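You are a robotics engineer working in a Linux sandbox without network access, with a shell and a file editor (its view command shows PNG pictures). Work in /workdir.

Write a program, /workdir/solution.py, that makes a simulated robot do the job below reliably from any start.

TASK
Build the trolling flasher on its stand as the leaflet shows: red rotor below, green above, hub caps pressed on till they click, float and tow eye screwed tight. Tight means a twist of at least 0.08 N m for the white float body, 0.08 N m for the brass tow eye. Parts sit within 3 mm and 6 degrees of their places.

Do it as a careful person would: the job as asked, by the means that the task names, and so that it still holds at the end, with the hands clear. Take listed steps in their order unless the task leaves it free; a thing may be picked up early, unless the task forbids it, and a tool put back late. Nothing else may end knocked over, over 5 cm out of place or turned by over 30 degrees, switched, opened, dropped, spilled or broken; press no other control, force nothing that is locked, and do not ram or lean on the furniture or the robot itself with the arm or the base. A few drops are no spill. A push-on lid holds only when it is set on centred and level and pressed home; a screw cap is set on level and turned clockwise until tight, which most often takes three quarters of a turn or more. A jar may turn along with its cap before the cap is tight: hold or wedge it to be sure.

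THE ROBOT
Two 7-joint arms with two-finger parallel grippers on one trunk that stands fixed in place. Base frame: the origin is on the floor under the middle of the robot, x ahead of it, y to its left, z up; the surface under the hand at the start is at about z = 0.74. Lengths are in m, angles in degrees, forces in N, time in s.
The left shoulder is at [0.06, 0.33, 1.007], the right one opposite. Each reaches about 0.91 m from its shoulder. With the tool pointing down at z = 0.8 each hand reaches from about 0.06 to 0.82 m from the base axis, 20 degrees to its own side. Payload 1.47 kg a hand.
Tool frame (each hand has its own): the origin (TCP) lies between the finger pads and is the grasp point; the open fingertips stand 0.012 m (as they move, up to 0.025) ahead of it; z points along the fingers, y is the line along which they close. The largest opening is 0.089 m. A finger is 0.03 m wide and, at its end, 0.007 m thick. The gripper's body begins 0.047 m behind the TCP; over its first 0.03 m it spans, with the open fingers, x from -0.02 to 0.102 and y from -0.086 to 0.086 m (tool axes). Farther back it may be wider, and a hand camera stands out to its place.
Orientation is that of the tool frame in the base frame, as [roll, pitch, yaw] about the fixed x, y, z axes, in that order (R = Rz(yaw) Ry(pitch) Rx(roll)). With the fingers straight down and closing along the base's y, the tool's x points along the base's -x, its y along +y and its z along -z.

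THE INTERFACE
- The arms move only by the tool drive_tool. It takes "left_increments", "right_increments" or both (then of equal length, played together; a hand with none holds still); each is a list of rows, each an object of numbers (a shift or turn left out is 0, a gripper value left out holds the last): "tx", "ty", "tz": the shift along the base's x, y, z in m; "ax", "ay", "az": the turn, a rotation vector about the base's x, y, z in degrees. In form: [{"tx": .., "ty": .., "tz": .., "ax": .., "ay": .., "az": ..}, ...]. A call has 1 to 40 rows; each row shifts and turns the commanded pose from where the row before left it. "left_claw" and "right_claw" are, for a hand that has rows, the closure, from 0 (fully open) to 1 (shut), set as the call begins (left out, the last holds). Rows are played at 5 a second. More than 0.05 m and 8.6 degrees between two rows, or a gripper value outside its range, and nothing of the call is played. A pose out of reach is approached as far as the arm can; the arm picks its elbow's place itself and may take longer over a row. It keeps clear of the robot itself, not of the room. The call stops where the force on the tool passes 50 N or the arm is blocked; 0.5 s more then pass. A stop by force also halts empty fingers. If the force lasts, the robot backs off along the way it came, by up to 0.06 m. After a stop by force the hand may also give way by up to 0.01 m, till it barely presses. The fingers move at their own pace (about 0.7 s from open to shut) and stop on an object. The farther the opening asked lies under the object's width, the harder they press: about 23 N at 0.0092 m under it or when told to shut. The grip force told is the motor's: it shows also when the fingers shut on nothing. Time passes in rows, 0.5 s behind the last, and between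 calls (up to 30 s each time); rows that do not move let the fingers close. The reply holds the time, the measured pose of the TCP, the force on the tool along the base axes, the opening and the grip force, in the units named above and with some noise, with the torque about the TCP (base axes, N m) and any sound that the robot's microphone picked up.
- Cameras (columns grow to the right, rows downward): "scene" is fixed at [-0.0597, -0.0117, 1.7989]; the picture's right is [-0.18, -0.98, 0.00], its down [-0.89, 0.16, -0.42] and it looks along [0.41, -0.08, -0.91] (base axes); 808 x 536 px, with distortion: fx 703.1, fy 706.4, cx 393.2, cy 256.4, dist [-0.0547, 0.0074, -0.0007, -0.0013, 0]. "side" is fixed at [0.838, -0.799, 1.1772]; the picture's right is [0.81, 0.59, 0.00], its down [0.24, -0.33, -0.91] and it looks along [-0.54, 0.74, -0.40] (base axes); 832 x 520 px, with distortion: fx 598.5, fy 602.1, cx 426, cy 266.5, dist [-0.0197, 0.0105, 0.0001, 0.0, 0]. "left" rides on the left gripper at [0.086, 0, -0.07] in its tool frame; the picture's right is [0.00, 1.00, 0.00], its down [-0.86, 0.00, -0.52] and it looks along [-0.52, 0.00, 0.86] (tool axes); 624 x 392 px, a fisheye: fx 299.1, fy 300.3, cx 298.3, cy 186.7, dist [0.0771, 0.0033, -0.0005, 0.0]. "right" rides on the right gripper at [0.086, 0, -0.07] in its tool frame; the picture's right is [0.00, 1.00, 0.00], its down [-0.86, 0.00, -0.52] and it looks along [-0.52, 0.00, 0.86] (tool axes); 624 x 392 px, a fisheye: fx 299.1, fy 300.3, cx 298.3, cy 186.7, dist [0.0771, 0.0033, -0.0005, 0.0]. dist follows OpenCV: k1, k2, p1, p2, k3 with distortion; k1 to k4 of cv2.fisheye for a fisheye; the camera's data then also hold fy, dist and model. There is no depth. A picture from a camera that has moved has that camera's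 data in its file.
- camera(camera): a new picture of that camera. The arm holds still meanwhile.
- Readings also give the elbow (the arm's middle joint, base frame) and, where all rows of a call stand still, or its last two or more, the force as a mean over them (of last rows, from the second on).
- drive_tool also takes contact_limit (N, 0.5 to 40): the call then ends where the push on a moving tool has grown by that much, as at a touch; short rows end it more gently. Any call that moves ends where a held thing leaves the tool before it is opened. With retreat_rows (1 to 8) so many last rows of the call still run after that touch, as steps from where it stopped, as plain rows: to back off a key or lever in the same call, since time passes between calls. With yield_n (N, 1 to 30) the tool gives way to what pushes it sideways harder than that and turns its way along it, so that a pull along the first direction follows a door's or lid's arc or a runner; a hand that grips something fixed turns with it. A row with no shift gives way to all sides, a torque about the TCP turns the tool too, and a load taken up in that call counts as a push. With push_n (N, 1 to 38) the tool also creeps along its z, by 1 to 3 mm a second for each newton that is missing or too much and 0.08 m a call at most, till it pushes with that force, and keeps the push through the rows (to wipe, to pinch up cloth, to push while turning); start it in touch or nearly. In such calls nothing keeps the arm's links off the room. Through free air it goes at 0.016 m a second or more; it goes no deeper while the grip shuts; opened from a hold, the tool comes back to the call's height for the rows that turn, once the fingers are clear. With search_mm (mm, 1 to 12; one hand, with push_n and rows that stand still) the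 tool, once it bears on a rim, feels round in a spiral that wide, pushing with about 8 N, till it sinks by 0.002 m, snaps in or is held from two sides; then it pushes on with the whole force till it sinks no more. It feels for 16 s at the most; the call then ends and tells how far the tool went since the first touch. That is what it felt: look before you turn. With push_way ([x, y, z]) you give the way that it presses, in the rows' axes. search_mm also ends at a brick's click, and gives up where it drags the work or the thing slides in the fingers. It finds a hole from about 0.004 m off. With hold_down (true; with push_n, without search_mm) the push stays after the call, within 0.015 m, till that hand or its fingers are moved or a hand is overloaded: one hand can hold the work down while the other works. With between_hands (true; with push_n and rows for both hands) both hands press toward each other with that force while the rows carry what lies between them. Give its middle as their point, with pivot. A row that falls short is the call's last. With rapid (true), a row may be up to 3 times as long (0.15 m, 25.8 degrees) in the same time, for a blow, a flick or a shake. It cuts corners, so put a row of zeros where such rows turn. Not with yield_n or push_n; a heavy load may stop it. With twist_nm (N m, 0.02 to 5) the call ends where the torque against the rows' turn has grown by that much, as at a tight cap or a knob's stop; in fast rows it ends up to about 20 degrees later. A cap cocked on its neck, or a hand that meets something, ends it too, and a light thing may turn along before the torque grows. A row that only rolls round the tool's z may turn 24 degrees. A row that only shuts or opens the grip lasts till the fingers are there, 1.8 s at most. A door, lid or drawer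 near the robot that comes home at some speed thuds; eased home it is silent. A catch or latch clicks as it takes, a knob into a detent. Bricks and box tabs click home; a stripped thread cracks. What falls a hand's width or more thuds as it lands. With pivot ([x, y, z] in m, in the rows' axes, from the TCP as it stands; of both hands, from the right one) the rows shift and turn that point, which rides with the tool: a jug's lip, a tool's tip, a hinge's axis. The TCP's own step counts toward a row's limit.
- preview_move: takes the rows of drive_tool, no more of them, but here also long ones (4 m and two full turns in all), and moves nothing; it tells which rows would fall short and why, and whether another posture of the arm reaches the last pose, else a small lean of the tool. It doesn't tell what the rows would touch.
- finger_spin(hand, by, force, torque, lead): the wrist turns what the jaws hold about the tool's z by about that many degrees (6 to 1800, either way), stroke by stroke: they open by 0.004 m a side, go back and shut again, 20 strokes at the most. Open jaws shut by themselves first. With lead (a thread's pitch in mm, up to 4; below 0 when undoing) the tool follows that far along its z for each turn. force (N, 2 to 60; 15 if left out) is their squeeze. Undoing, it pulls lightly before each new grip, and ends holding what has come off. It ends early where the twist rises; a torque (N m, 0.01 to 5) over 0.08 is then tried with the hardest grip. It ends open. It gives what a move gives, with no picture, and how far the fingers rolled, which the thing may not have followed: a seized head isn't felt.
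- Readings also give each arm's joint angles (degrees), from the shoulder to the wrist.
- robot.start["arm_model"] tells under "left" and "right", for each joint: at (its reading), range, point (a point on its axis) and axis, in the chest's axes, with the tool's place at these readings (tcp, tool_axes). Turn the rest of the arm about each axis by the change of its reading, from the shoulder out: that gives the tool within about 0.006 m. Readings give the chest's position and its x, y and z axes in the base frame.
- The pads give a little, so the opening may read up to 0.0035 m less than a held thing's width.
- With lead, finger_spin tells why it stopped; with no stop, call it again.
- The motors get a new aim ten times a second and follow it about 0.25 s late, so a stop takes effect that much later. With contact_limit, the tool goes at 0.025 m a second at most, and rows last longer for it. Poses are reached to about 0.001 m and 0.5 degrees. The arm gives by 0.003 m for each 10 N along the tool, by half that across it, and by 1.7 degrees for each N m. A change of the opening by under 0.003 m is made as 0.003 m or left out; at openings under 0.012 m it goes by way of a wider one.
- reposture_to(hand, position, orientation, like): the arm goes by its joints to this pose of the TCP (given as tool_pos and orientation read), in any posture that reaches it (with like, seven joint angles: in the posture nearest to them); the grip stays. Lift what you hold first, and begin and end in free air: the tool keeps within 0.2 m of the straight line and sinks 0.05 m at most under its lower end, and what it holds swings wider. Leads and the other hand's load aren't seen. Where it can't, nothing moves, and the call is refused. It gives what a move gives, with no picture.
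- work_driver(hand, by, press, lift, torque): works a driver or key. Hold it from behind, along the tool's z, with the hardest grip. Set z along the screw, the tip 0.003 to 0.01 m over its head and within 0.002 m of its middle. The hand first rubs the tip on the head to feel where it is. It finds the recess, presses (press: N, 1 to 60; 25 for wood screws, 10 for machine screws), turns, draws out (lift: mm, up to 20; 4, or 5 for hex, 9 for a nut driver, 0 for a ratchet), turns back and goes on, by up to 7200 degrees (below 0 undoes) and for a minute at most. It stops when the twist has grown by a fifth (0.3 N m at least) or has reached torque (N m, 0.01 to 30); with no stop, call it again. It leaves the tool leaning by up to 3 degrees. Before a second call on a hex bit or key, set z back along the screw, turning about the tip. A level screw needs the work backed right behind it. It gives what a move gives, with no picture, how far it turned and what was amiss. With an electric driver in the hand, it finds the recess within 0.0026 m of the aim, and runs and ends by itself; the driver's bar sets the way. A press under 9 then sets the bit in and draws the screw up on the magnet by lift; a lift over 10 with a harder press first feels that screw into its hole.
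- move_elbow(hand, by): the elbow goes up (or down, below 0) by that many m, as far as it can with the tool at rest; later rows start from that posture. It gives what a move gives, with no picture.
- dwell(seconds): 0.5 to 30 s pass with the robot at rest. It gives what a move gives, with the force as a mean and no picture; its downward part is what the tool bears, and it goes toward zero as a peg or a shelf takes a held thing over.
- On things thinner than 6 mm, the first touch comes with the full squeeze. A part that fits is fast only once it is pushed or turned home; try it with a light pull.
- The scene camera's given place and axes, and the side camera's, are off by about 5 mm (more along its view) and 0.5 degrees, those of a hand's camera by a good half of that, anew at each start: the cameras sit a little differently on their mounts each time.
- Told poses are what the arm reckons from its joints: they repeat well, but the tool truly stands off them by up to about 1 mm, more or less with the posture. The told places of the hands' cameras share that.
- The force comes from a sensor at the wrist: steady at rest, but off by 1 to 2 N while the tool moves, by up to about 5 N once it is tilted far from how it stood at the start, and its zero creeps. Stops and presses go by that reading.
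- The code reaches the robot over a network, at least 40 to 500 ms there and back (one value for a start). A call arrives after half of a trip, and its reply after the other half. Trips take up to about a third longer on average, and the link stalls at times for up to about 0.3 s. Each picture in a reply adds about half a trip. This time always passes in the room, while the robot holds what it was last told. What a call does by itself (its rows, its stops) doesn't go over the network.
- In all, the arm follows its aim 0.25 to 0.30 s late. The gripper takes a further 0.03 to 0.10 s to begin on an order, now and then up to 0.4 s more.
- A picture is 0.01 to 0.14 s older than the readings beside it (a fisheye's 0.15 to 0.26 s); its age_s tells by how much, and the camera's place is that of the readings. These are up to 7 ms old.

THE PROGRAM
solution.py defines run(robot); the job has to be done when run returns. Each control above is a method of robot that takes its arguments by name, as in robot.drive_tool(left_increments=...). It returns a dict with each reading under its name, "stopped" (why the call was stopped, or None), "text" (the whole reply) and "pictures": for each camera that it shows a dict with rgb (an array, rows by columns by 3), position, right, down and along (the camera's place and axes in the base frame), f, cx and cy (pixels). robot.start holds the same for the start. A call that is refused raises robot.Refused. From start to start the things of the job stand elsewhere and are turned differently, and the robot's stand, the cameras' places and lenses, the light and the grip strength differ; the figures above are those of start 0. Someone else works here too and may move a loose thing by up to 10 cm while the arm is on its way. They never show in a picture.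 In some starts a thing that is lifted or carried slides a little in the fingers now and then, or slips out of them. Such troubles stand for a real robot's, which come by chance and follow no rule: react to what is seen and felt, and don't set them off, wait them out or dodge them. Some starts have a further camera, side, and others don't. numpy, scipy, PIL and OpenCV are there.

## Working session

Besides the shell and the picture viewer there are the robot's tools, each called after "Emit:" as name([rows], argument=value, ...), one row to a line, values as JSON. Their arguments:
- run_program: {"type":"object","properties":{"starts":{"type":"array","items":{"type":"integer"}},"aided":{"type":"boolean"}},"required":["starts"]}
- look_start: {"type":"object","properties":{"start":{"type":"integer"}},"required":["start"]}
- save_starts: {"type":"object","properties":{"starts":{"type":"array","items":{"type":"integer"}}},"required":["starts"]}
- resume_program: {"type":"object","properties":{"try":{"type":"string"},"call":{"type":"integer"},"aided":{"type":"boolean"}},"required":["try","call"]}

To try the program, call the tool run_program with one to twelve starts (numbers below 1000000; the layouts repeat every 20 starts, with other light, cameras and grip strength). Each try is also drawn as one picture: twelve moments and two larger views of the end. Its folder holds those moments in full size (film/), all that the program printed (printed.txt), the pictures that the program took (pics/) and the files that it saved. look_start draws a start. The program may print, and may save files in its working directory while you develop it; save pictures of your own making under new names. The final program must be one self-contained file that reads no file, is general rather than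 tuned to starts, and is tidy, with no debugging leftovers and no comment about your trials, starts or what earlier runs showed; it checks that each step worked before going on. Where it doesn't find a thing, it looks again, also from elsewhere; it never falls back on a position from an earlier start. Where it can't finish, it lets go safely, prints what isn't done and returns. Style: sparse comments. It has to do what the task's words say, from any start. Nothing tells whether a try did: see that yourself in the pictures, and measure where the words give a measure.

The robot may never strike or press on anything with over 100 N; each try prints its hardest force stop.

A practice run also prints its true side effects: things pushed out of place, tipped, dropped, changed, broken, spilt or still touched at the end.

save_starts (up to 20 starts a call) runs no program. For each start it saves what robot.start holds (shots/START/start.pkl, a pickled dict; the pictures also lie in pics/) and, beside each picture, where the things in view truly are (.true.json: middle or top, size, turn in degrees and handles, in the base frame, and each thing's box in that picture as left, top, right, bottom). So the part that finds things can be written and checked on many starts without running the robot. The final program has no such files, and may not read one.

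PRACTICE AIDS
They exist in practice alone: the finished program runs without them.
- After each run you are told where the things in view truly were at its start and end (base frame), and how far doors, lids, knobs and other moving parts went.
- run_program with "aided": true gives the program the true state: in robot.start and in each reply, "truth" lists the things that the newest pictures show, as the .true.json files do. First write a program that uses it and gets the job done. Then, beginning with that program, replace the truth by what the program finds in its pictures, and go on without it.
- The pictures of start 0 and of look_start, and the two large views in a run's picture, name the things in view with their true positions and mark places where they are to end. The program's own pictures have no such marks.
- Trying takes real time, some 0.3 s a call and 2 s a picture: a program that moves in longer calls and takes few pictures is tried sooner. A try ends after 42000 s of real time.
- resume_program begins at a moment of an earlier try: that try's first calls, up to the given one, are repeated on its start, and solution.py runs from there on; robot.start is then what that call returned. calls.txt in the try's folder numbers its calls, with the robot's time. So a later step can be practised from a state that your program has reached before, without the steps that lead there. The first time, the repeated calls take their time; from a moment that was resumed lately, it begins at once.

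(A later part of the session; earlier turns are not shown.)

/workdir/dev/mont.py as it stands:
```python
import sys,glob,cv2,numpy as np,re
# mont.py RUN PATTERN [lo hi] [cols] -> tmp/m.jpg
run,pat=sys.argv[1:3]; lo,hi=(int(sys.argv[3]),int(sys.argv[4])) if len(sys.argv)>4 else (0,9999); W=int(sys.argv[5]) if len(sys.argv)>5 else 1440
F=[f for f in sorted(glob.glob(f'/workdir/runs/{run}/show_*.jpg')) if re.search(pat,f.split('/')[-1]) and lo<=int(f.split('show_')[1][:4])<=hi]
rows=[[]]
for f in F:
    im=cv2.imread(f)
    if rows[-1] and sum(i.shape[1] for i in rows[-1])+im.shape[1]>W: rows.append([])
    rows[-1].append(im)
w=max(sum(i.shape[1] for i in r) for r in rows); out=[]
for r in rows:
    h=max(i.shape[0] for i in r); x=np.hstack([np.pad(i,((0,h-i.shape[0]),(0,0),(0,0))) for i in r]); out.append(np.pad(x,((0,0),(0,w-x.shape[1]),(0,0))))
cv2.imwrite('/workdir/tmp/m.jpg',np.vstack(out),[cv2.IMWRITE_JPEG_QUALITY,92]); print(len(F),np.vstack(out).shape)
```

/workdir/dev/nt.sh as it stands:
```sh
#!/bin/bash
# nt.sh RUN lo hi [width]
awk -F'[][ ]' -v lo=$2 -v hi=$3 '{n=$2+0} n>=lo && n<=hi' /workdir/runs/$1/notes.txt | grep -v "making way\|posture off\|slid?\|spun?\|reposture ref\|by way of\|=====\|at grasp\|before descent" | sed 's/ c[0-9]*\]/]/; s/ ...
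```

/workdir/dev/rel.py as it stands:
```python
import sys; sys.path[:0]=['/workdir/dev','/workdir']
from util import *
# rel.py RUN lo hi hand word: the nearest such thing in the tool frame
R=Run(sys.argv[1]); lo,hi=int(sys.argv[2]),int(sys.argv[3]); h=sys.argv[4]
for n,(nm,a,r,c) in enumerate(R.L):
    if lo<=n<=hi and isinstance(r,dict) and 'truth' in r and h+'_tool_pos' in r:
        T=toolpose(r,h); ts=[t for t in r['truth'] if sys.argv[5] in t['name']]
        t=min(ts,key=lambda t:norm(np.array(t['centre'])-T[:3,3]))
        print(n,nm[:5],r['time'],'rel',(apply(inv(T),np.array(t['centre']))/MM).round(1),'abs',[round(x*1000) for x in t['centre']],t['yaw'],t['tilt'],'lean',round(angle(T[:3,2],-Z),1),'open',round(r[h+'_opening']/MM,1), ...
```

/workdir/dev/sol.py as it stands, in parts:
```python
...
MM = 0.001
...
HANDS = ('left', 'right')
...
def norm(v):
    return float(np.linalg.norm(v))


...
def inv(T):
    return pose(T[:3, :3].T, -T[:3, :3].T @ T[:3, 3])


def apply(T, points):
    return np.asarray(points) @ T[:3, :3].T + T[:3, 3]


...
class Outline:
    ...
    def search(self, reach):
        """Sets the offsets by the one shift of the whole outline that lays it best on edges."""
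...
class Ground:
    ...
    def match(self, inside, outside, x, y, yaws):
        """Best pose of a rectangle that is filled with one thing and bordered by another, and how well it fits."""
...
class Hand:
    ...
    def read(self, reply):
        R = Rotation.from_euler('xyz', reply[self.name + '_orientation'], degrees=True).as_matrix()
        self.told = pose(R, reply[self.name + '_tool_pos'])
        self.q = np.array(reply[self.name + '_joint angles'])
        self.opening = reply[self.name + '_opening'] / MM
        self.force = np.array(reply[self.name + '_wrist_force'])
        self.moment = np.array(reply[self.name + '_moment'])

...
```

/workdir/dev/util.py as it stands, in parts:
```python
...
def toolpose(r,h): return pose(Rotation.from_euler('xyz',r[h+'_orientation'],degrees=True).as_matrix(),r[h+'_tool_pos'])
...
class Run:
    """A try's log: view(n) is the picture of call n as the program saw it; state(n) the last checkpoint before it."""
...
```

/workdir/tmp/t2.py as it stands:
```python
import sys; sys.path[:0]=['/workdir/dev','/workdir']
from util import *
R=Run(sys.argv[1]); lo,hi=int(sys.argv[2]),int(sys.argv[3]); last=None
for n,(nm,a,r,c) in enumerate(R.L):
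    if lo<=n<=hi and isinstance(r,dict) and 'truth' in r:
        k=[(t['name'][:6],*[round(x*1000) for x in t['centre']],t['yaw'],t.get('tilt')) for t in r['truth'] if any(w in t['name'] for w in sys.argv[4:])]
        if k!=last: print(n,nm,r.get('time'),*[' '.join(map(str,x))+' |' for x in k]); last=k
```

View /workdir/tmp/m.jpg

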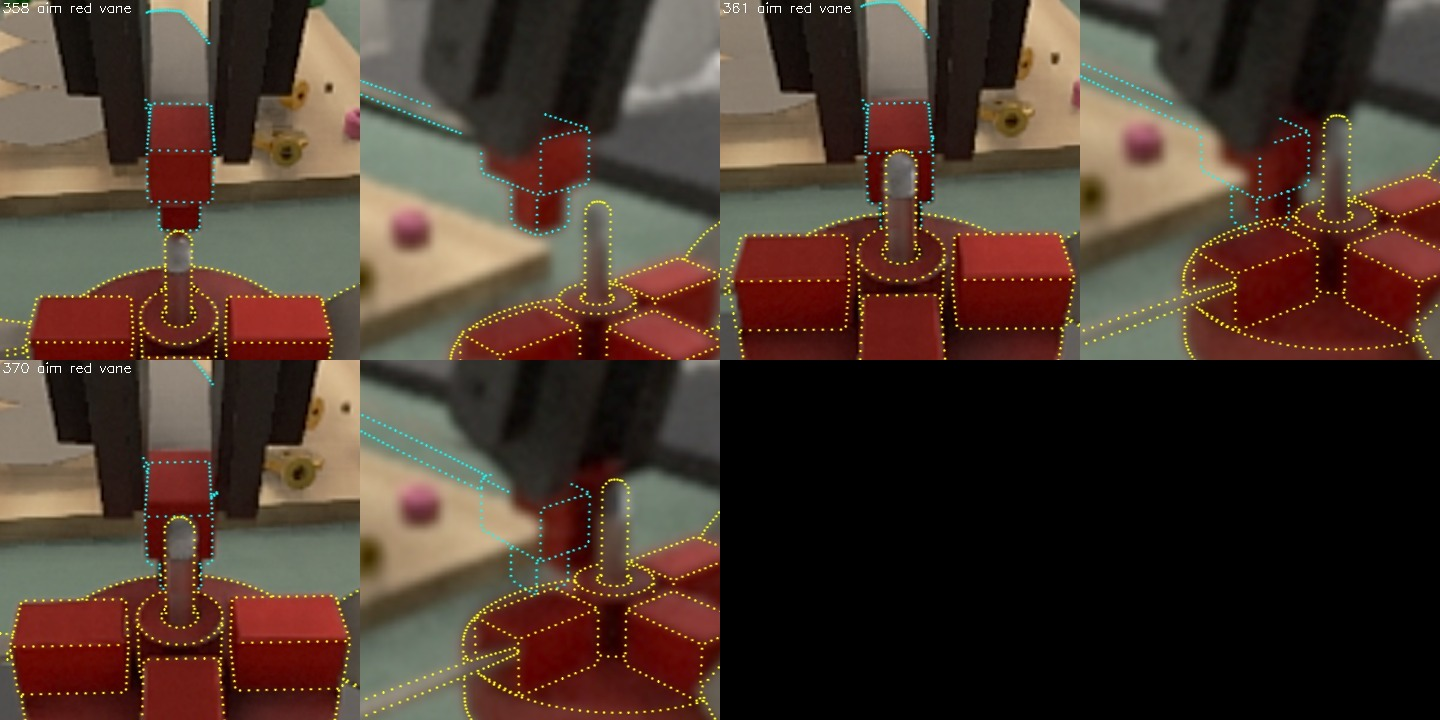

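```bash
cd /workdir; export OMP_NUM_THREADS=1; dev/nt.sh 012_start7 1036 1104 130; echo ...; dev/nt.sh 012_start7 1250 1275 130; echo ...;  dev/nt.sh 012_start7 1325 1452 130 | grep -v "stroke\|tightening"
```

```text
[1036 t2179] examined green vane free 1027.27 moved [-1.59 -0.19 -0.55] tilt 174.02 173.78 0.95 0.41
[1036 t2179] plan 6.18 right width 12 q 1.2 lean 40.05 pass model
[1038 t2190] last look [-0.68 -0.56 0.2 ] 0.41 0.97 0.75
[1041 t2197] shut 12.1 of 12 [-0.6 1.1 0.2] 27.6
[1042 t2198] hand over 2.33 width 12 q 1.68 at [0.32 0.21 0.83]
[1049 t2210] grip right [-1.46 -0.12 -1.23] [-0.58 -0.1 -0.08] judge 0.94 0.7 opening 12.1
[1052 t2216] shut 12.1 of 12 [-0.1 -1.9 0.9] 27.8
[1057 t2226] viewpoint out of reach
[1057 t2226] viewpoint out of reach
[1057 t2226] viewpoint out of reach
[1057 t2226] viewpoint out of reach
[1057 t2226] viewpoint out of reach
[1057 t2226] viewpoint out of reach
[1057 t2226] SETBACK Setback there is no place to look from
[1058 t2229] viewpoint out of reach
[1058 t2229] viewpoint out of reach
[1058 t2229] viewpoint out of reach
[1058 t2229] viewpoint out of reach
[1058 t2229] viewpoint out of reach
[1058 t2229] viewpoint out of reach
[1058 t2229] SETBACK Setback there is no place to look from
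[1062 t2243] stopped left stopped in row 11 : touch
[1062 t2243] put down [0.34 0.3 0.76] up [0. 0. 1.] drop 1.0 [-0.69 0.33 3.63]
[1071 t2259] sight [-1.58 1.38 3.66] [ 0.14 0.01 -0.53] apart [-0.93 -0.27 -0.74] 0.93 0.6
[1071 t2259] on tower green vane [-1.52 3.06 0.55] [0.24 0.75 0.89] 0.34 0.12
[1076 t2269] examined green vane free 1083.62 moved [ 0.29 -1.54 -4.51] tilt 0.2 9.03 0.97 0.53
[1076 t2269] plan 2.09 left width 12 q 1.31 lean 10.99 set model
[1078 t2274] last look [ 0.31 -0.21 0.02] 0.61 0.98 0.61
[1081 t2280] shut 12.1 of 12 [ 0.5 -0.6 0.7] 28.1
[1084 t2285] viewpoint out of reach
[1084 t2285] viewpoint out of reach
[1084 t2285] viewpoint out of reach
[1084 t2285] viewpoint out of reach
[1084 t2285] viewpoint out of reach
[1084 t2285] viewpoint out of reach
[1084 t2285] SETBACK Setback there is no place to look from
[1085 t2287] viewpoint out of reach
[1085 t2287] viewpoint out of reach
[1085 t2287] viewpoint out of reach
[1085 t2287] viewpoint out of reach
[1085 t2287] viewpoint out of reach
[1085 t2287] viewpoint out of reach
[1085 t2287] SETBACK Setback there is no place to look from
[1089 t2300] put down [0.36 0.23 0.78] up [-0.34 -0. 0.94] drop 1.0 [ 0.25 -0.04 -0.76]
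[1097 t2313] sight [ 0.67 -0.23 4.52] [ 0.33 -0.45 -0.02] apart [-0.35 -0.89 0.29] 0.94 0.59
[1097 t2313] on tower green vane [-1.28 0.91 1.87] [ 0.68 -4.33 -4.42] 0.48 0.14
[1102 t2322] examined green vane free 0 moved [ 3.98 1.73 -3.08] tilt 19.9 18.3 0.12 0.1
[1102 t2322] SETBACK Lost the green vane is not where it was
...
[1255 t2598] examined bead flat 266.28 moved [-0.45 0.78 0.13] tilt 0.0 0.02 0.89 0.73
[1255 t2598] plan 2.17 right width 14.8 q 1.87 lean 0.02 set model
[1257 t2603] last look [-0.15 -0.11 0.21] 0.0 0.88 0.77
[1260 t2610] shut 14.0 of 14.8 [-0.5 1.1 0.5] 28.2
[1265 t2614] sight [-0.03 -0.74 4.11] [-0.13 -0.2 -0.07] apart [-0.63 0.01 -1.51] 0.96 0.56
[1265 t2614] grip right [ 2.42 0.33 -0.2 ] [ 0.33 -22.85 0. ] judge 0.98 0.63 opening 14.0
[1266 t2620] glide off [2.66 0.21 4.15] [-0.1 1.1 0.4]
[1269 t2621] sight [ 0.34 -0.34 4.99] [-0.29 -0.43 -0.24] apart [-1.21 -0.31 -2.26] 0.95 0.56
[1269 t2621] grip right [2.89 0.04 0.7 ] [ 0.49 -41.1 -0.05] judge 0.99 0.6 opening 14.0
[1270 t2624] glide off [13.58 0.23 16.49] [0.1 1.1 0.3]
[1271 t2625] glide off [13.58 0.23 16.49] [0.3 0.9 0.4]
[1271 t2625] SETBACK Lost the right arm was held up
[1273 t2629] stopped right stopped : the held thing left the tool [-0.3 0.9 0. ] [-0.14 -0.04 0.01]
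[1273 t2629] SETBACK Lost the bead slipped out of the fingers
...
[1329 t2735] sight [-0.77 -0.07 3.4 ] [-0.26 -0.36 -0. ] apart [ 0.95 -0.28 0.66] 0.95 0.58
[1329 t2735] grip left [-0.43 -0.04 -0.89] [ 0.14 -2.28 0.04] judge 0.97 0.66 opening 14.4
[1332 t2739] sight [-1.2 -0.24 3.64] [-0.26 -0.31 0.08] apart [ 1.46 -0.19 0.42] 0.95 0.57
[1332 t2739] grip left [ 0.09 0.07 -0.03] [0.46 1.81 0.15] judge 0.97 0.65 opening 14.4
[1334 t2745] stopped left stopped in row 10 : touch
[1334 t2745] down [-0.45 -0.53 14.51] [ 0. -1.1 1. ]
[1335 t2763] searched [-3.22 -2.49 14.48] [-0.8 -0.6 6.1]
[1336 t2764] stopped left stopped in row 3 : touch
[1336 t2764] down again [-3.6 -2.8 14.6] [-0.6 -0.6 0.5]
[1336 t2764] loosening
[1341 t2768] on tower bead [-0.89 -0.53 1.19] [-3.76 8.43 -0.5 ] 0.98 0.71
[1341 t2768] SETBACK Setback the bead is not in its place
[1346 t2780] sight [ 0.72 -0.39 3.29] [0.57 0.32 0.24] apart [-0.18 0.22 -0.1 ] 0.97 0.54
[1346 t2780] on tower bead [-0.16 0.03 0.71] [ 2.35 2.11 -15.3 ] 0.97 0.62
[1350 t2788] examined eye flat 693.44 moved [-0.28 0.61 0.04] tilt 100.15 102.73 0.96 0.53
[1350 t2788] plan 5.3 right width 26.0 q 2.52 lean 2.27 pass model
[1352 t2794] last look [0.58 0.12 0.46] 0.18 0.94 0.65
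[1355 t2801] shut 26.1 of 26.0 [-0.5 0.8 0.6] 27.8
[1356 t2802] hand over 0.78 width 4.0 q 0.44 at [0.31 0.2 0.81]
[1370 t2824] grip right [ 0.24 0.12 -0.72] [ 0.45 0.3 -0.2 ] judge 0.9 0.57 opening 26.1
[1373 t2830] shut 3.9 of 4.0 [-0.8 -2.2 1.7] 25.8
[1377 t2840] viewpoint out of reach
[1377 t2840] viewpoint out of reach
[1377 t2840] viewpoint out of reach
[1377 t2840] viewpoint out of reach
[1377 t2840] viewpoint out of reach
[1377 t2840] viewpoint out of reach
[1377 t2840] SETBACK Setback there is no place to look from
[1378 t2844] viewpoint out of reach
[1378 t2844] viewpoint out of reach
[1378 t2844] viewpoint out of reach
[1378 t2844] viewpoint out of reach
[1378 t2844] viewpoint out of reach
[1378 t2844] viewpoint out of reach
[1378 t2844] SETBACK Setback there is no place to look from
[1381 t2857] stopped left stopped in row 11 : touch
[1381 t2857] put down [0.34 0.26 0.75] up [0. 0. 1.] drop 1.0 [0.18 0.67 0.7 ]
[1392 t2877] sight [-0.34 -0.11 3.37] [ 0.48 0.37 -0.02] apart [0.49 0.59 0.86] 0.96 0.57
[1392 t2877] on tower eye [ 0.29 -0.63 -1.06] [ 2. 0.3 61.51] 0.0 0.23
[1396 t2886] examined eye flat 545.71 moved [ 0.06 1.61 -1.65] tilt 0.1 0.09 0.97 0.53
[1396 t2886] plan 0.59 left width 4.0 q 0.4 lean 0.09 set model
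[1398 t2892] last look [ 0.44 -0.23 -0.1 ] 0.1 0.96 0.6
[1401 t2899] shut 3.9 of 4.0 [ 0. -0.2 -0.1] 25.8
[1406 t2909] sight [-0.23 -0.27 2.19] [ 0.06 -0.34 0.1 ] apart [ 0.91 -0.24 1.43] 0.95 0.58
[1406 t2909] grip left [-1.41 0.49 0.32] [ 1.79 1.56 -0.32] judge 0.73 0.74 opening 3.9
[1409 t2914] sight [-0.06 0.05 2.29] [ 0.17 -0.21 0.11] apart [ 1.09 -0.76 1.52] 0.96 0.57
[1409 t2914] grip left [ 0.25 0.14 -0.21] [ 0.35 -0.19 -0. ] judge 0.73 0.75 opening 3.9
[1411 t2919] stopped left stopped in row 8 : touch
[1411 t2919] down [-0.27 0.6 7.27] [ 0.2 -0.1 0.2]
[1412 t2937] searched [1.66 1.57 7.18] [-0.2 1.8 6.2]
[1413 t2938] stopped left stopped in row 4 : touch
[1413 t2938] down again [2.05 1.59 7.18] [-0.5 0. 0.4]
[1417 t2940] sight [-0.7 0.78 3.11] [ 0.01 -0.94 1.51] apart [ 0.58 -1. 0.46] 0.95 0.57
[1417 t2940] grip left [ 0.63 -0.11 -1.56] [ 0.8 1.66 -1.24] judge 0.77 0.71 opening 3.9
[1419 t2947] stopped left stopped in row 7 : touch
[1419 t2947] down [ 1.58 -0.69 10.01] [ 0.4 -0.1 0.3]
[1420 t2964] searched [ 5.16 -0.08 9.92] [-0.3 0.2 5.3]
[1421 t2966] stopped left stopped in row 3 : touch
[1421 t2966] down again [ 5.14 -0.1 10.01] [0. 0. 0.]
[1425 t2968] sight [-0.86 0.6 3.34] [-0. -0.9 1.47] apart [ 1.06 -0.83 0.13] 0.95 0.59
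[1425 t2968] grip left [-0.36 -0.07 -0.1 ] [-0.63 0.72 -0.03] judge 0.76 0.68 opening 3.9
[1427 t2973] stopped left stopped in row 8 : touch
[1427 t2973] down [-1.29 -0.16 7.1 ] [ 0.5 -0.4 0.6]
[1428 t2991] searched [1.05 1.07 6.8 ] [0.4 0.9 6.4]
[1429 t2993] stopped left stopped in row 3 : touch
[1429 t2993] down again [1.79 1.58 6.91] [-0.7 -0.4 0.5]
[1430 t2994] glide off [-0.2 -0.4 -2.09] [ 0.1 -0.4 -4.4]
[1431 t2995] SETBACK Setback the eye does not go in
[1434 t2996] sight [-0.49 1.43 2.58] [-0.06 -0.41 2.27] apart [ 1.19 -1.04 1.21] 0.96 0.61
[1434 t2996] grip left [-0.3 0.02 0.61] [ 0.77 1.24 -0.4 ] judge 0.76 0.67 opening 4.3
[1435 t3001] glide off [-0.01 -0.14 3.38] [-0.2 -0.4 -0.3]
[1438 t3003] sight [-0.44 1.37 2.71] [-0.02 -0.46 2.33] apart [ 1.12 -1.07 1.16] 0.96 0.61
[1438 t3003] grip left [ 0.7 0.1 -0.22] [ 0.17 -1.3 0.48] judge 0.77 0.69 opening 3.9
[1440 t3008] stopped left stopped in row 7 : touch
[1440 t3008] down [-0.44 -0.09 6.75] [ 0.3 -0.8 0.7]
[1441 t3026] searched [1.98 0.95 6.54] [0. 1.3 4.8]
[1442 t3027] stopped left stopped in row 3 : touch
[1442 t3027] down again [2.25 0.9 6.44] [ 0.1 -0.2 0.5]
[1443 t3028] glide off [-0.4 -0.1 -2.16] [-0.2 -0.7 -4.1]
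[1447 t3030] sight [-2.2 0.65 4.28] [-0.73 -1.26 3.27] apart [ 0.57 0.91 -1.33] 0.83 0.21
[1447 t3030] SETBACK Lost the stand is not as it was
[1448 t3034] glide off [ 0.6 -0.5 2.2] [ 0.6 -0.3 -4.2]
[1450 t3038] stopped left stopped : the force on the tool passed its limit at 51 N (the readings are from after the stop) [-2.2 4.
[1450 t3038] SETBACK Setback the left arm was held up
[1451 t3040] heard pop
[1451 t3040] stopped left stopped : the held thing left the tool [-2. 0. -2.9] [ 0.08 -0.17 0.03]
[1451 t3040] SETBACK Lost the eye slipped out of the fingers
```

```bash
cd /workdir; export OMP_NUM_THREADS=1; python - <<'E'
import re,collections
for s in (0,1,4,7,10,13):
    L=open(f'runs/012_start{s}/notes.txt').read().split('\n'); part=''; out=[]; cur=None; t0={}
    for l in L:
        m=re.match(r'\[(\d+) t(\d+) c(\d+)\] (.*)',l)
        if not m: continue
        n,t,c,x=int(m[1]),int(m[2]),int(m[3]),m[4]
        if x.startswith('======== step'):
            k=int(x.split()[2]); part=' '.join(x.split('[')[0].split()[3:]); t0.setdefault(k,t)
        z=lambda: round(float(re.findall(r'\[(.*?)\]',x)[0].split()[2]),1)
        if x.startswith('before descent'): cur=[f'{n} {part} e{float(re.search(r"entry (\S+)",x)[1]):.0f}:']; out.append(cur)
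        elif x.startswith('down again'): cur.append(f'a{z()}')
        elif x.startswith('down'): cur.append(f'{z()}')
        elif x.startswith('searched'): cur.append(f's{z()}')
        elif x.startswith('loosening'): cur.append('L')
    print(s,'step times',[t0[k+1]-t0[k] for k in sorted(t0) if k+1 in t0], 'first',t0[0])
    print('  ',' | '.join(' '.join(c) for c in out if len(c)>2 and 'eye' not in c[0]))
    print('   clean',collections.Counter(c[0].split(' e')[0].split(' ',1)[1] for c in out if len(c)==2))
E
```

```text
0 step times [67, 46, 65, 71, 41, 43, 59, 43, 594, 51, 44, 46, 38, 231, 192, 52, 84] first 41
   102 red hub e43: 36.8 s36.8 a36.7 L | 223 red vane e10: 10.8 s1.9 a1.9 | 489 bead e67: 61.2 s0.5 a0.5 | 665 green vane e10: 9.9 s9.6 a8.5 | 673 green vane e10: 4.9 s0.1 a-1.8 | 826 bead e21: 14.6 s14.2 a13.6 L
   clean Counter({'red vane': 3, 'green vane': 3, 'keel': 1, 'bead': 1, 'red cap': 1, 'float': 1, 'green hub': 1, 'green cap': 1})
1 step times [59, 38, 58, 52, 34, 226, 36, 50, 466, 59, 39, 37, 41, 60, 55, 137, 46] first 33
   75 bead e55: 49.2 s0.6 a0.6 | 104 red hub e43: 37.2 s-0.1 a-0.2 | 196 red vane e10: 13.2 s13.2 a13.2 | 205 red vane e10: 14.2 s13.8 a13.5 | 215 red vane e10: 15.9 s15.6 a15.6 | 351 red cap e19: 19.5 s13.6 a13.6 L | 583 bead e67: 59.7 s59.9 a60.0 LTraceback (most recent call last):
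  File "<stdin>", line 18, in <module>
    self.update(iterable, **kwds)
    ~~~~~~~~~~~^^^^^^^^^^^^^^^^^^
    _count_elements(self, iterable)
    ~~~~~~~~~~~~~~~^^^^^^^^^^^^^^^^
  File "<stdin>", line 18, in <genexpr>
IndexError: list index out of range
```

```bash
cd /workdir; export OMP_NUM_THREADS=1; python dev/rel.py 012_start7 1259 1274 right "bead" | cut -c1-120;  python dev/mont.py 012_start7 "aim_" 1260 1270
```

```text
1259 drive 2608.3 rel [-0.8 -0.1 23.4] abs [310, -205, 758] -90.0 0 lean 0.3 open 23.8 F [-0.4, 1.0, 0.4]
1260 drive 2609.6 rel [-0.8 -0.1 23.6] abs [310, -205, 758] -90.0 0 lean 0.2 open 14.0 F [-0.5, 1.1, 0.5]
1261 drive 2610.7 rel [-0.3  0.1 23.4] abs [310, -205, 780] -90.0 0 lean 0.2 open 14.0 F [-0.1, 1.1, 0.0]
1262 drive 2612.2 rel [ 0.   0.  23.2] abs [310, -205, 850] -90.0 0 lean 0.3 open 14.0 F [0.0, 1.2, -0.2]
1263 repos 2614.4 rel [-0.4 -0.  24. ] abs [411, -24, 972] -110.0 0 lean 0.2 open 14.0 F [0.0, 0.7, 0.3]
1266 drive 2619.5 rel [-0.5 -0.1 23.5] abs [411, -24, 962] -109.0 17 lean 16.9 open 14.0 F [-0.1, 1.1, 0.4]
1267 drive 2620.6 rel [-0.7 -0.2 23.4] abs [411, -24, 962] -109.0 17 lean 16.8 open 14.0 F [0.0, 1.1, 0.4]
1270 drive 2623.5 rel [-0.7 -0.2 23.4] abs [411, -24, 962] -109.0 17 lean 16.8 open 14.0 F [0.1, 1.1, 0.3]
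1271 drive 2624.6 rel [-0.7 -0.2 23.4] abs [411, -24, 962] -109.0 17 lean 16.8 open 14.0 F [0.3, 0.9, 0.4]
1272 drive 2626.2 rel [-0.7  0.3 23.8] abs [410, -95, 981] -109.0 17 lean 16.7 open 14.0 F [-0.2, 0.9, 0.4]
1273 repos 2628.9 rel [ 4.3  6.9 54.9] abs [334, -324, 759] 111.0 90 lean 0.2 open 0.0 F [-0.3, 0.9, 0.0]
1274 repos 2632.3 rel [ 4.6  7.1 55. ] abs [334, -324, 759] 111.0 90 lean 0.2 open 0.0 F [-0.2, 1.1, 0.8]
2 (360, 1440, 3)
```

View /workdir/tmp/m.jpg

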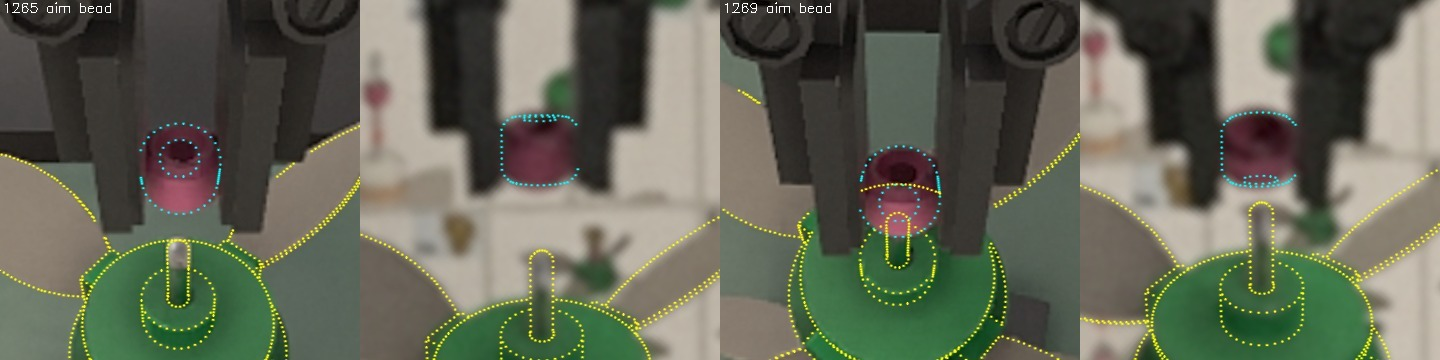

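```bash
cd /workdir; export OMP_NUM_THREADS=1; cat > dev/stats.py <<'E'
import re,collections,sys,glob
for d in sorted(glob.glob(f'/workdir/runs/{sys.argv[1]}*')):
    L=open(d+'/notes.txt').read().split('\n'); part=''; out=[]; cur=None; t0={}
    for l in L:
        m=re.match(r'\[(\d+) t(\d+) c(\d+)\] (.*)',l)
        if not m: continue
        n,t,c,x=int(m[1]),int(m[2]),int(m[3]),m[4]
        if x.startswith('======== step'):
            k=int(x.split()[2]); part='_'.join(x.split('[')[0].split()[3:]); t0.setdefault(k,t)
        z=lambda: round(float(re.findall(r'\[(.*?)\]',x)[0].split()[2]),1)
        if x.startswith('before descent'): cur=[f'{n} {part} e{float(re.search(r"entry (\S+)",x)[1]):.0f}:']; out.append(cur)
        elif x.startswith('down again'): cur.append(f'a{z()}')
        elif x.startswith('down'): cur.append(f'{z()}')
        elif x.startswith('searched'): cur.append(f's{z()}')
        elif x.startswith('loosening'): cur.append('L')
    print(d[-7:],'step times',[t0[k+1]-t0[k] for k in sorted(t0) if k+1 in t0], 'first',t0[0])
    print('  ',' | '.join(' '.join(c) for c in out if len(c)>2 and 'eye' not in c[0]))
    print('   clean',dict(collections.Counter(c[0].split()[1] for c in out if len(c)==2)))
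E
python dev/stats.py 012 | tail -12
```

```text
start10 step times [56, 38, 47, 31, 28, 30, 49, 42, 476, 48, 129, 31, 33, 30, 36, 41, 40] first 30
   73 bead e55: 49.5 s1.1 a1.1 | 100 red_hub e43: 37.1 s0.5 a0.4 | 445 bead e67: 65.3 s-0.1 a-0.1 | 521 green_hub e55: 49.0 s48.5 a48.5 L
   clean {'keel': 1, 'red_vane': 4, 'red_cap': 1, 'float': 1, 'green_vane': 4, 'green_cap': 1, 'bead': 1}
start13 step times [59, 46, 32, 40, 117, 30, 155, 68, 441, 55, 48, 55, 36, 66, 34, 43, 61] first 32
   75 bead e55: 55.8 s0.9 a0.6 | 350 red_cap e19: 13.1 s13.8 a13.2 L | 602 green_hub e55: 48.5 s-0.2 a-0.3 | 797 bead e21: 13.9 s13.9 a13.8 L
   clean {'keel': 1, 'red_hub': 1, 'red_vane': 4, 'float': 1, 'bead': 1, 'green_vane': 4, 'green_cap': 1}
_start4 step times [61, 51, 42, 32, 53, 60, 167, 63, 513, 185, 56, 35, 31, 39, 64, 153, 150] first 35
   73 bead e55: 49.2 s49.2 a48.4 L | 101 red_hub e43: 37.3 s25.7 a26.1 L | 331 red_cap e19: 13.1 s13.1 a13.4 L | 568 bead e67: 63.1 s63.1 a62.9 L | 628 bead e67: 65.5 s65.5 a65.5 | 636 bead e67: 55.1 s-0.3 a-0.6 | 665 green_hub e55: 48.4 s48.1 a48.1 L | 812 green_cap e31: 30.8 s30.9 a30.8 | 820 green_cap e31: 31.2 s31.4 a31.1 | 828 green_cap e31: 31.4 s31.5 a31.5 | 842 green_cap e31: 24.4 s1.9 a1.8 | 914 bead e21: 14.1 s14.0 a14.1 L
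   clean {'keel': 1, 'red_vane': 4, 'float': 1, 'green_vane': 4}
_start7 step times [66, 95, 44, 48, 37, 91, 601, 62, 566, 161, 206, 41, 41, 335, 77, 77, 192] first 40
   86 bead e55: 49.6 s0.9 a0.9 | 362 red_vane e10: 8.7 s8.1 a8.2 | 371 red_vane e10: 5.5 s4.5 a4.6 L | 554 red_cap e19: 13.4 s2.3 a2.3 | 595 float e9: 6.1 s5.6 a5.6 | 920 green_hub e55: 54.6 s54.9 a54.6 | 928 green_hub e55: 49.3 s49.6 a49.5 L | 1237 green_cap e31: 25.2 s25.5 a25.2 L | 1333 bead e21: 14.5 s14.5 a14.6 L
   clean {'keel': 1, 'red_hub': 1, 'red_vane': 4, 'bead': 1, 'green_vane': 4}
```

```bash
cd /workdir; export OMP_NUM_THREADS=1; cat > dev/slides.py <<'E'
import sys; sys.path[:0]=['/workdir/dev','/workdir']
from util import *
for d in sorted(glob.glob(f'/workdir/runs/{sys.argv[1]}*')):
  R=Run(d.split('/')[-1]); print('==',d[-8:])
  for h in HANDS:
    cur=None
    for n,(nm,a,r,c) in enumerate(R.L):
        if not(isinstance(r,dict) and 'truth' in r and h+'_tool_pos' in r): continue
        T=toolpose(r,h); claw=a.get(h+'_claw')
        if claw is not None and claw<1: cur=None; continue
        if claw==1 and r[h+'_opening']>0.0005:
            P=apply(T,Z*0.02); t=min(r['truth'],key=lambda t:norm(np.array(t['centre'])-P)-0.03*('vane' in t['name'])*0)
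            cand=[t for t in r['truth'] if 'stand' not in t['name'] and norm(np.array(t['centre'])-P)<0.05]
            cur=dict(n=n,c=[(t['name'],apply(inv(T),np.array(t['centre']))) for t in cand],T=T,sure=False); continue
        if cur:
            def now(name,rel):
                ts=[t for t in r['truth'] if t['name']==name]
                if not ts: return np.full(3,9.),None
                t=min(ts,key=lambda t:norm(apply(inv(T),np.array(t['centre']))-rel)); return apply(inv(T),np.array(t['centre'])),t
            if not cur['sure']:
                if norm(T[:3,3]-cur['T'][:3,3])>0.015:
                    cur['c']=[x for x in cur['c'] if norm(now(*x)[0]-x[1])<0.012][:1]; cur['sure']=True
                    if not cur['c']: cur=None; continue
                else: continue
            name,rel=cur['c'][0]; new,t=now(name,rel)
            if norm(new-rel)>0.0022:
                print(h[0],n,nm[:5],name,'since',cur['n'],'d',((new-rel)/MM).round(1),'tilt',t and t['tilt'],'open',round(r[h+'_opening']/MM,1),'F',r[h+'_wrist_force'],(r['stopped'] or '')[-28:],[k for k in a if k in('contact_limit','push_n')])
                cur['c']=[(name,new)]
                if r[h+'_opening']<0.0005 or 'left the' in (r['stopped'] or ''): cur=None
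E
python dev/slides.py 012 | cut -c1-170
```

```text
== 2_start0
l 225 drive red leaf vane since 212 d [-0.8  0.3 -2.2] tilt 3 open 12.1 F [-0.5, 1.1, 0.8] pose is now the measured one ['push_n']
l 603 repos green leaf vane since 598 d [  4.7 -37.   76.7] tilt 0 open 0.0 F [0.4, 1.3, 0.0] pose is now the measured one []
l 668 drive green leaf vane since 653 d [ 3.7  0.4 -5.1] tilt 5 open 12.1 F [0.0, 0.6, -0.5] as far along as the tool got ['contact_limit']
r 136 drive red leaf vane since 131 d [2.  0.4 0.9] tilt 1 open 12.1 F [-0.6, -0.1, -0.2]  []
r 590 repos green leaf vane since 586 d [ 2.2 -0.1  1.2] tilt 95 open 7.9 F [-0.3, -0.4, 0.2]  []
== 2_start1
l 43 repos yellow keel weight since 40 d [-0.   1.6  3.2] tilt 1 open 12.0 F [-0.2, 0.0, -1.8]  []
l 170 drive red leaf vane since 157 d [ 0.9 -0.5  2. ] tilt 1 open 12.0 F [0.0, 0.4, 2.9]  ['contact_limit']
l 209 drive red leaf vane since 185 d [-0.8  0.1 -2.1] tilt 6 open 12.0 F [-0.3, -0.1, 0.0]  []
r 134 repos red leaf vane since 131 d [-0.2  0.4  3.9] tilt 2 open 12.0 F [1.3, 1.0, -1.5]  []
== _start10
== _start13
l 68 repos pink spacer bead since 65 d [ 0.4  1.  -2.1] tilt 0 open 14.1 F [0.3, 0.2, -0.2]  []
l 151 repos red leaf vane since 149 d [  1.7 -13.8  24.3] tilt 0 open 0.0 F [-0.1, -3.2, -1.4] pose is now the measured one []
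l 247 drive red leaf vane since 246 d [-4.  -3.4  2.5] tilt 19 open 26.9 F [0.5, -0.2, -4.0]  []
l 248 drive red leaf vane since 246 d [112.8  -8.3  98.8] tilt 74 open 24.0 F [0.3, -1.9, -3.8]  []
l 249 repos red leaf vane since 246 d [  64.2  204.8 -138.4] tilt 74 open 0.0 F [2.0, 1.7, -3.6] pose is now the measured one []
== 2_start4
l 228 drive red leaf vane since 223 d [  6.5 -10.7  11.4] tilt 51 open 0.0 F [-0.1, 0.0, 0.6] pose is now the measured one []
r 297 repos red leaf vane since 291 d [0.4 0.3 4.2] tilt 5 open 12.1 F [0.3, -0.2, 0.0]  []
r 685 repos green leaf vane since 683 d [1.1 0.1 2.4] tilt 3 open 12.1 F [0.1, -0.5, -0.3]  []
r 895 repos pink spacer bead since 892 d [-0.7  1.   2.5] tilt 39 open 12.1 F [-0.3, 0.7, -0.4]  []
== 2_start7
l 241 repos red leaf vane since 238 d [0.8 0.  2.3] tilt 24 open 12.1 F [-0.1, -0.2, -0.1]  []
l 490 drive red leaf vane since 486 d [-0.6 -0.   3.5] tilt 68 open 12.1 F [1.2, 0.9, 0.8]  []
l 493 repos red leaf vane since 486 d [0.7 0.9 2.8] tilt 4 open 12.1 F [0.7, 0.2, 0.6]  []
l 774 repos pink spacer bead since 772 d [-70.4  76.6 129.7] tilt 0 open 0.0 F [-1.9, -2.6, 2.5] pose is now the measured one []
l 1060 repos green leaf vane since 1052 d [-1.6 -1.6  4.3] tilt 3 open 11.7 F [-0.1, 0.7, -0.7]  []
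l 1088 repos green leaf vane since 1081 d [-2. -0.  2.] tilt 25 open 12.1 F [0.5, -0.3, -0.5]  []
l 1089 drive green leaf vane since 1081 d [ 2.   0.6 -1.7] tilt 20 open 12.1 F [1.1, -0.5, 0.1]  ['contact_limit']
r 299 repos red leaf vane since 293 d [-45.3  16.6  27.4] tilt 90 open 0.0 F [0.4, -0.1, 0.6] pose is now the measured one []
r 354 drive red leaf vane since 350 d [-2.1  0.3  0.9] tilt 0 open 12.1 F [-0.5, 0.6, -0.1]  []
r 373 drive red leaf vane since 350 d [-2.9 -0.2 -5.5] tilt 2 open 12.1 F [0.0, 0.7, 4.1]  ['push_n']
r 858 repos green rotor hub since 854 d [134.4 -35.4 153. ] tilt 158 open 0.0 F [-1.4, 4.1, 0.0] pose is now the measured one []
r 948 repos green leaf vane since 945 d [1.  0.2 2.5] tilt 3 open 12.1 F [-0.7, 0.5, 0.0]  []
r 1188 drive green leaf vane since 1182 d [-0.2  2.1  1. ] tilt 140 open 1.2 F [-0.1, 0.4, 0.6]  []
r 1273 repos pink spacer bead since 1260 d [ 5.1  7.  31.3] tilt 90 open 0.0 F [-0.3, 0.9, 0.0] pose is now the measured one []
```

```bash
cd /workdir; export OMP_NUM_THREADS=1; dev/nt.sh 012_start1 178 222 120; python dev/rel.py 012_start1 190 200 left "red leaf" | cut -c1-120; python tmp/t2.py 012_start1 190 200 "red rotor" "red leaf" | cut -c1-170;  python dev/mont.py 012_start1 "aim_" 188 205
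```

```text
[180 t281] examined red vane free 989.06 moved [ 0.34 -0.65 0.91] tilt 19.89 19.87 0.98 0.64
[180 t281] plan 1.74 left width 12 q 1.31 lean 0.99 set model
[182 t283] last look [ 0.43 -0.43 0.31] 0.14 0.98 0.84
[185 t289] shut 12.0 of 12 [-0.4 0.1 0.5] 28.1
[192 t298] sight [ 0.08 -0.09 1.63] [ 0.14 -0.23 0.03] apart [-1.27 2.02 -1.22] 0.98 0.63
[192 t298] grip left [-0.26 -0.35 -1.44] [-0.2 0.29 0.69] judge 0.93 0.68 opening 12.0
[195 t300] sight [-0.05 0.08 1.84] [ 0.28 -0.23 0.19] apart [-1.25 1.8 -1.44] 0.97 0.6
[195 t300] grip left [ 4.02 -0.51 -5.95] [0.57 1.71 0.94] judge 0.79 0.48 opening 12.0
[197 t303] stopped left stopped in row 4 : touch
[197 t303] down [ 0.12 0.83 13.16] [-0.5 0.3 0.9]
[198 t321] searched [ 0.15 -1.16 13.15] [ 1.3 -0.4 5.9]
[199 t322] stopped left stopped in row 3 : touch
[199 t322] down again [-0.3 -1.16 13.24] [-0.1 0.4 1.5]
[200 t323] glide off [-2. 0.7 -0.76] [0. 0.1 0. ]
[204 t324] sight [0.25 1.47 2.16] [ 0.04 -0.2 -0.79] apart [-1.25 1.36 -1.56] 0.97 0.56
[204 t324] grip left [ 3.67 -0.49 -3.49] [-2.95 0.01 2.19] judge 0.69 0.4 opening 12.0
[206 t328] stopped left stopped in row 5 : touch
[206 t328] down [ 0.29 1.07 14.22] [-0.3 0.1 1.1]
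[207 t345] searched [ 0.78 -0.73 13.79] [-0.5 -1.1 7.4]
[208 t346] stopped left stopped in row 4 : touch
[208 t346] down again [ 0.97 2.32 13.54] [-0.5 0.2 1.1]
[209 t347] glide off [ 1.9 -1.1 -0.57] [-0.3 -0.1 0. ]
[213 t349] sight [0.11 1.18 1.68] [ 1.09 0.03 -0.96] apart [-1.45 1.62 -0.92] 0.96 0.55
[213 t349] grip left [-2.32 0.49 -0.66] [-1.35 -1.08 -1.5 ] judge 0.71 0.47 opening 12.0
[214 t351] glide off [ 1.18 -1.06 2.85] [-1. -1.9 3.8]
[216 t353] stopped left stopped in row 5 : touch
[216 t353] down [ 0.86 3.05 15.93] [-0.4 0.2 1. ]
[217 t371] searched [-0.01 3.6 15.62] [-0.3 -2.1 6.6]
[218 t372] stopped left stopped in row 3 : touch
[218 t372] down again [ 0.05 5.93 15.62] [-0.2 0.4 1.6]
[219 t373] glide off [ 2.4 -0.4 0.52] [-0.1 -0.2 2.5]
[220 t374] SETBACK Setback the red vane does not go in
190 repos 298.5 rel [-22.6  -0.3  43.7] abs [402, 37, 846] -95.0 0 lean 19.9 open 12.0 F [-0.4, 0.2, -0.2]
193 drive 300.0 rel [-23.3  -0.3  43.9] abs [403, 36, 829] -95.0 0 lean 19.9 open 12.0 F [-0.4, 0.0, -0.1]
196 drive 301.8 rel [-22.7  -0.2  43.9] abs [404, 30, 824] -93.0 2 lean 21.7 open 12.0 F [-0.3, 0.3, 0.6]
197 drive 303.3 rel [-22.7  -0.8  43.7] abs [404, 30, 824] -93.0 2 lean 21.8 open 12.0 F [-0.5, 0.3, 0.9]
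198 drive 320.6 rel [-23.2  -1.   42.8] abs [402, 30, 825] -93.0 2 lean 21.9 open 12.0 F [1.3, -0.4, 5.9]
199 drive 321.9 rel [-23.5  -0.1  43.1] abs [403, 30, 825] -93.0 2 lean 22.0 open 12.0 F [-0.1, 0.4, 1.5]
200 drive 322.7 rel [-22.8  -0.9  43.5] abs [400, 31, 825] -93.0 2 lean 21.6 open 12.0 F [0.0, 0.1, 0.0]
190 reposture_to 298.5 red ro 407 90 812 175.0 0 | red le 483 547 752 54.0 20 | red le 460 85 814 -5.0 0 | red le 354 93 814 176.0 0 | red le 402 37 846 -95.0 0 |
193 drive_tool 300.0 red ro 407 90 812 175.0 0 | red le 483 547 752 54.0 20 | red le 460 85 814 -5.0 0 | red le 354 93 814 176.0 0 | red le 403 36 829 -95.0 0 |
195 camera None red ro 407 90 812 175.0 0 | red le 483 547 752 54.0 20 | red le 460 85 814 -5.0 0 | red le 354 93 814 176.0 0 | red le 403 37 829 -95.0 0 |
196 drive_tool 301.8 red ro 407 89 812 175.0 1 | red le 483 547 752 54.0 20 | red le 460 84 814 -5.0 1 | red le 354 93 814 176.0 1 | red le 404 30 824 -93.0 2 |
197 drive_tool 303.3 red ro 407 90 812 175.0 3 | red le 483 547 752 54.0 20 | red le 460 85 814 -5.0 3 | red le 354 93 814 176.0 3 | red le 404 30 824 -93.0 2 |
198 drive_tool 320.6 red ro 406 90 812 176.0 4 | red le 483 547 752 54.0 20 | red le 460 85 815 -5.0 4 | red le 353 93 813 177.0 4 | red le 402 30 825 -93.0 2 |
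199 drive_tool 321.9 red ro 407 90 812 175.0 3 | red le 483 547 752 54.0 20 | red le 460 85 814 -6.0 3 | red le 354 94 814 176.0 3 | red le 403 30 825 -93.0 2 |
200 drive_tool 322.7 red ro 407 91 812 175.0 0 | red le 483 547 752 54.0 20 | red le 460 85 814 -6.0 0 | red le 354 95 814 176.0 0 | red le 400 31 825 -93.0 2 |
3 (720, 1440, 3)
```

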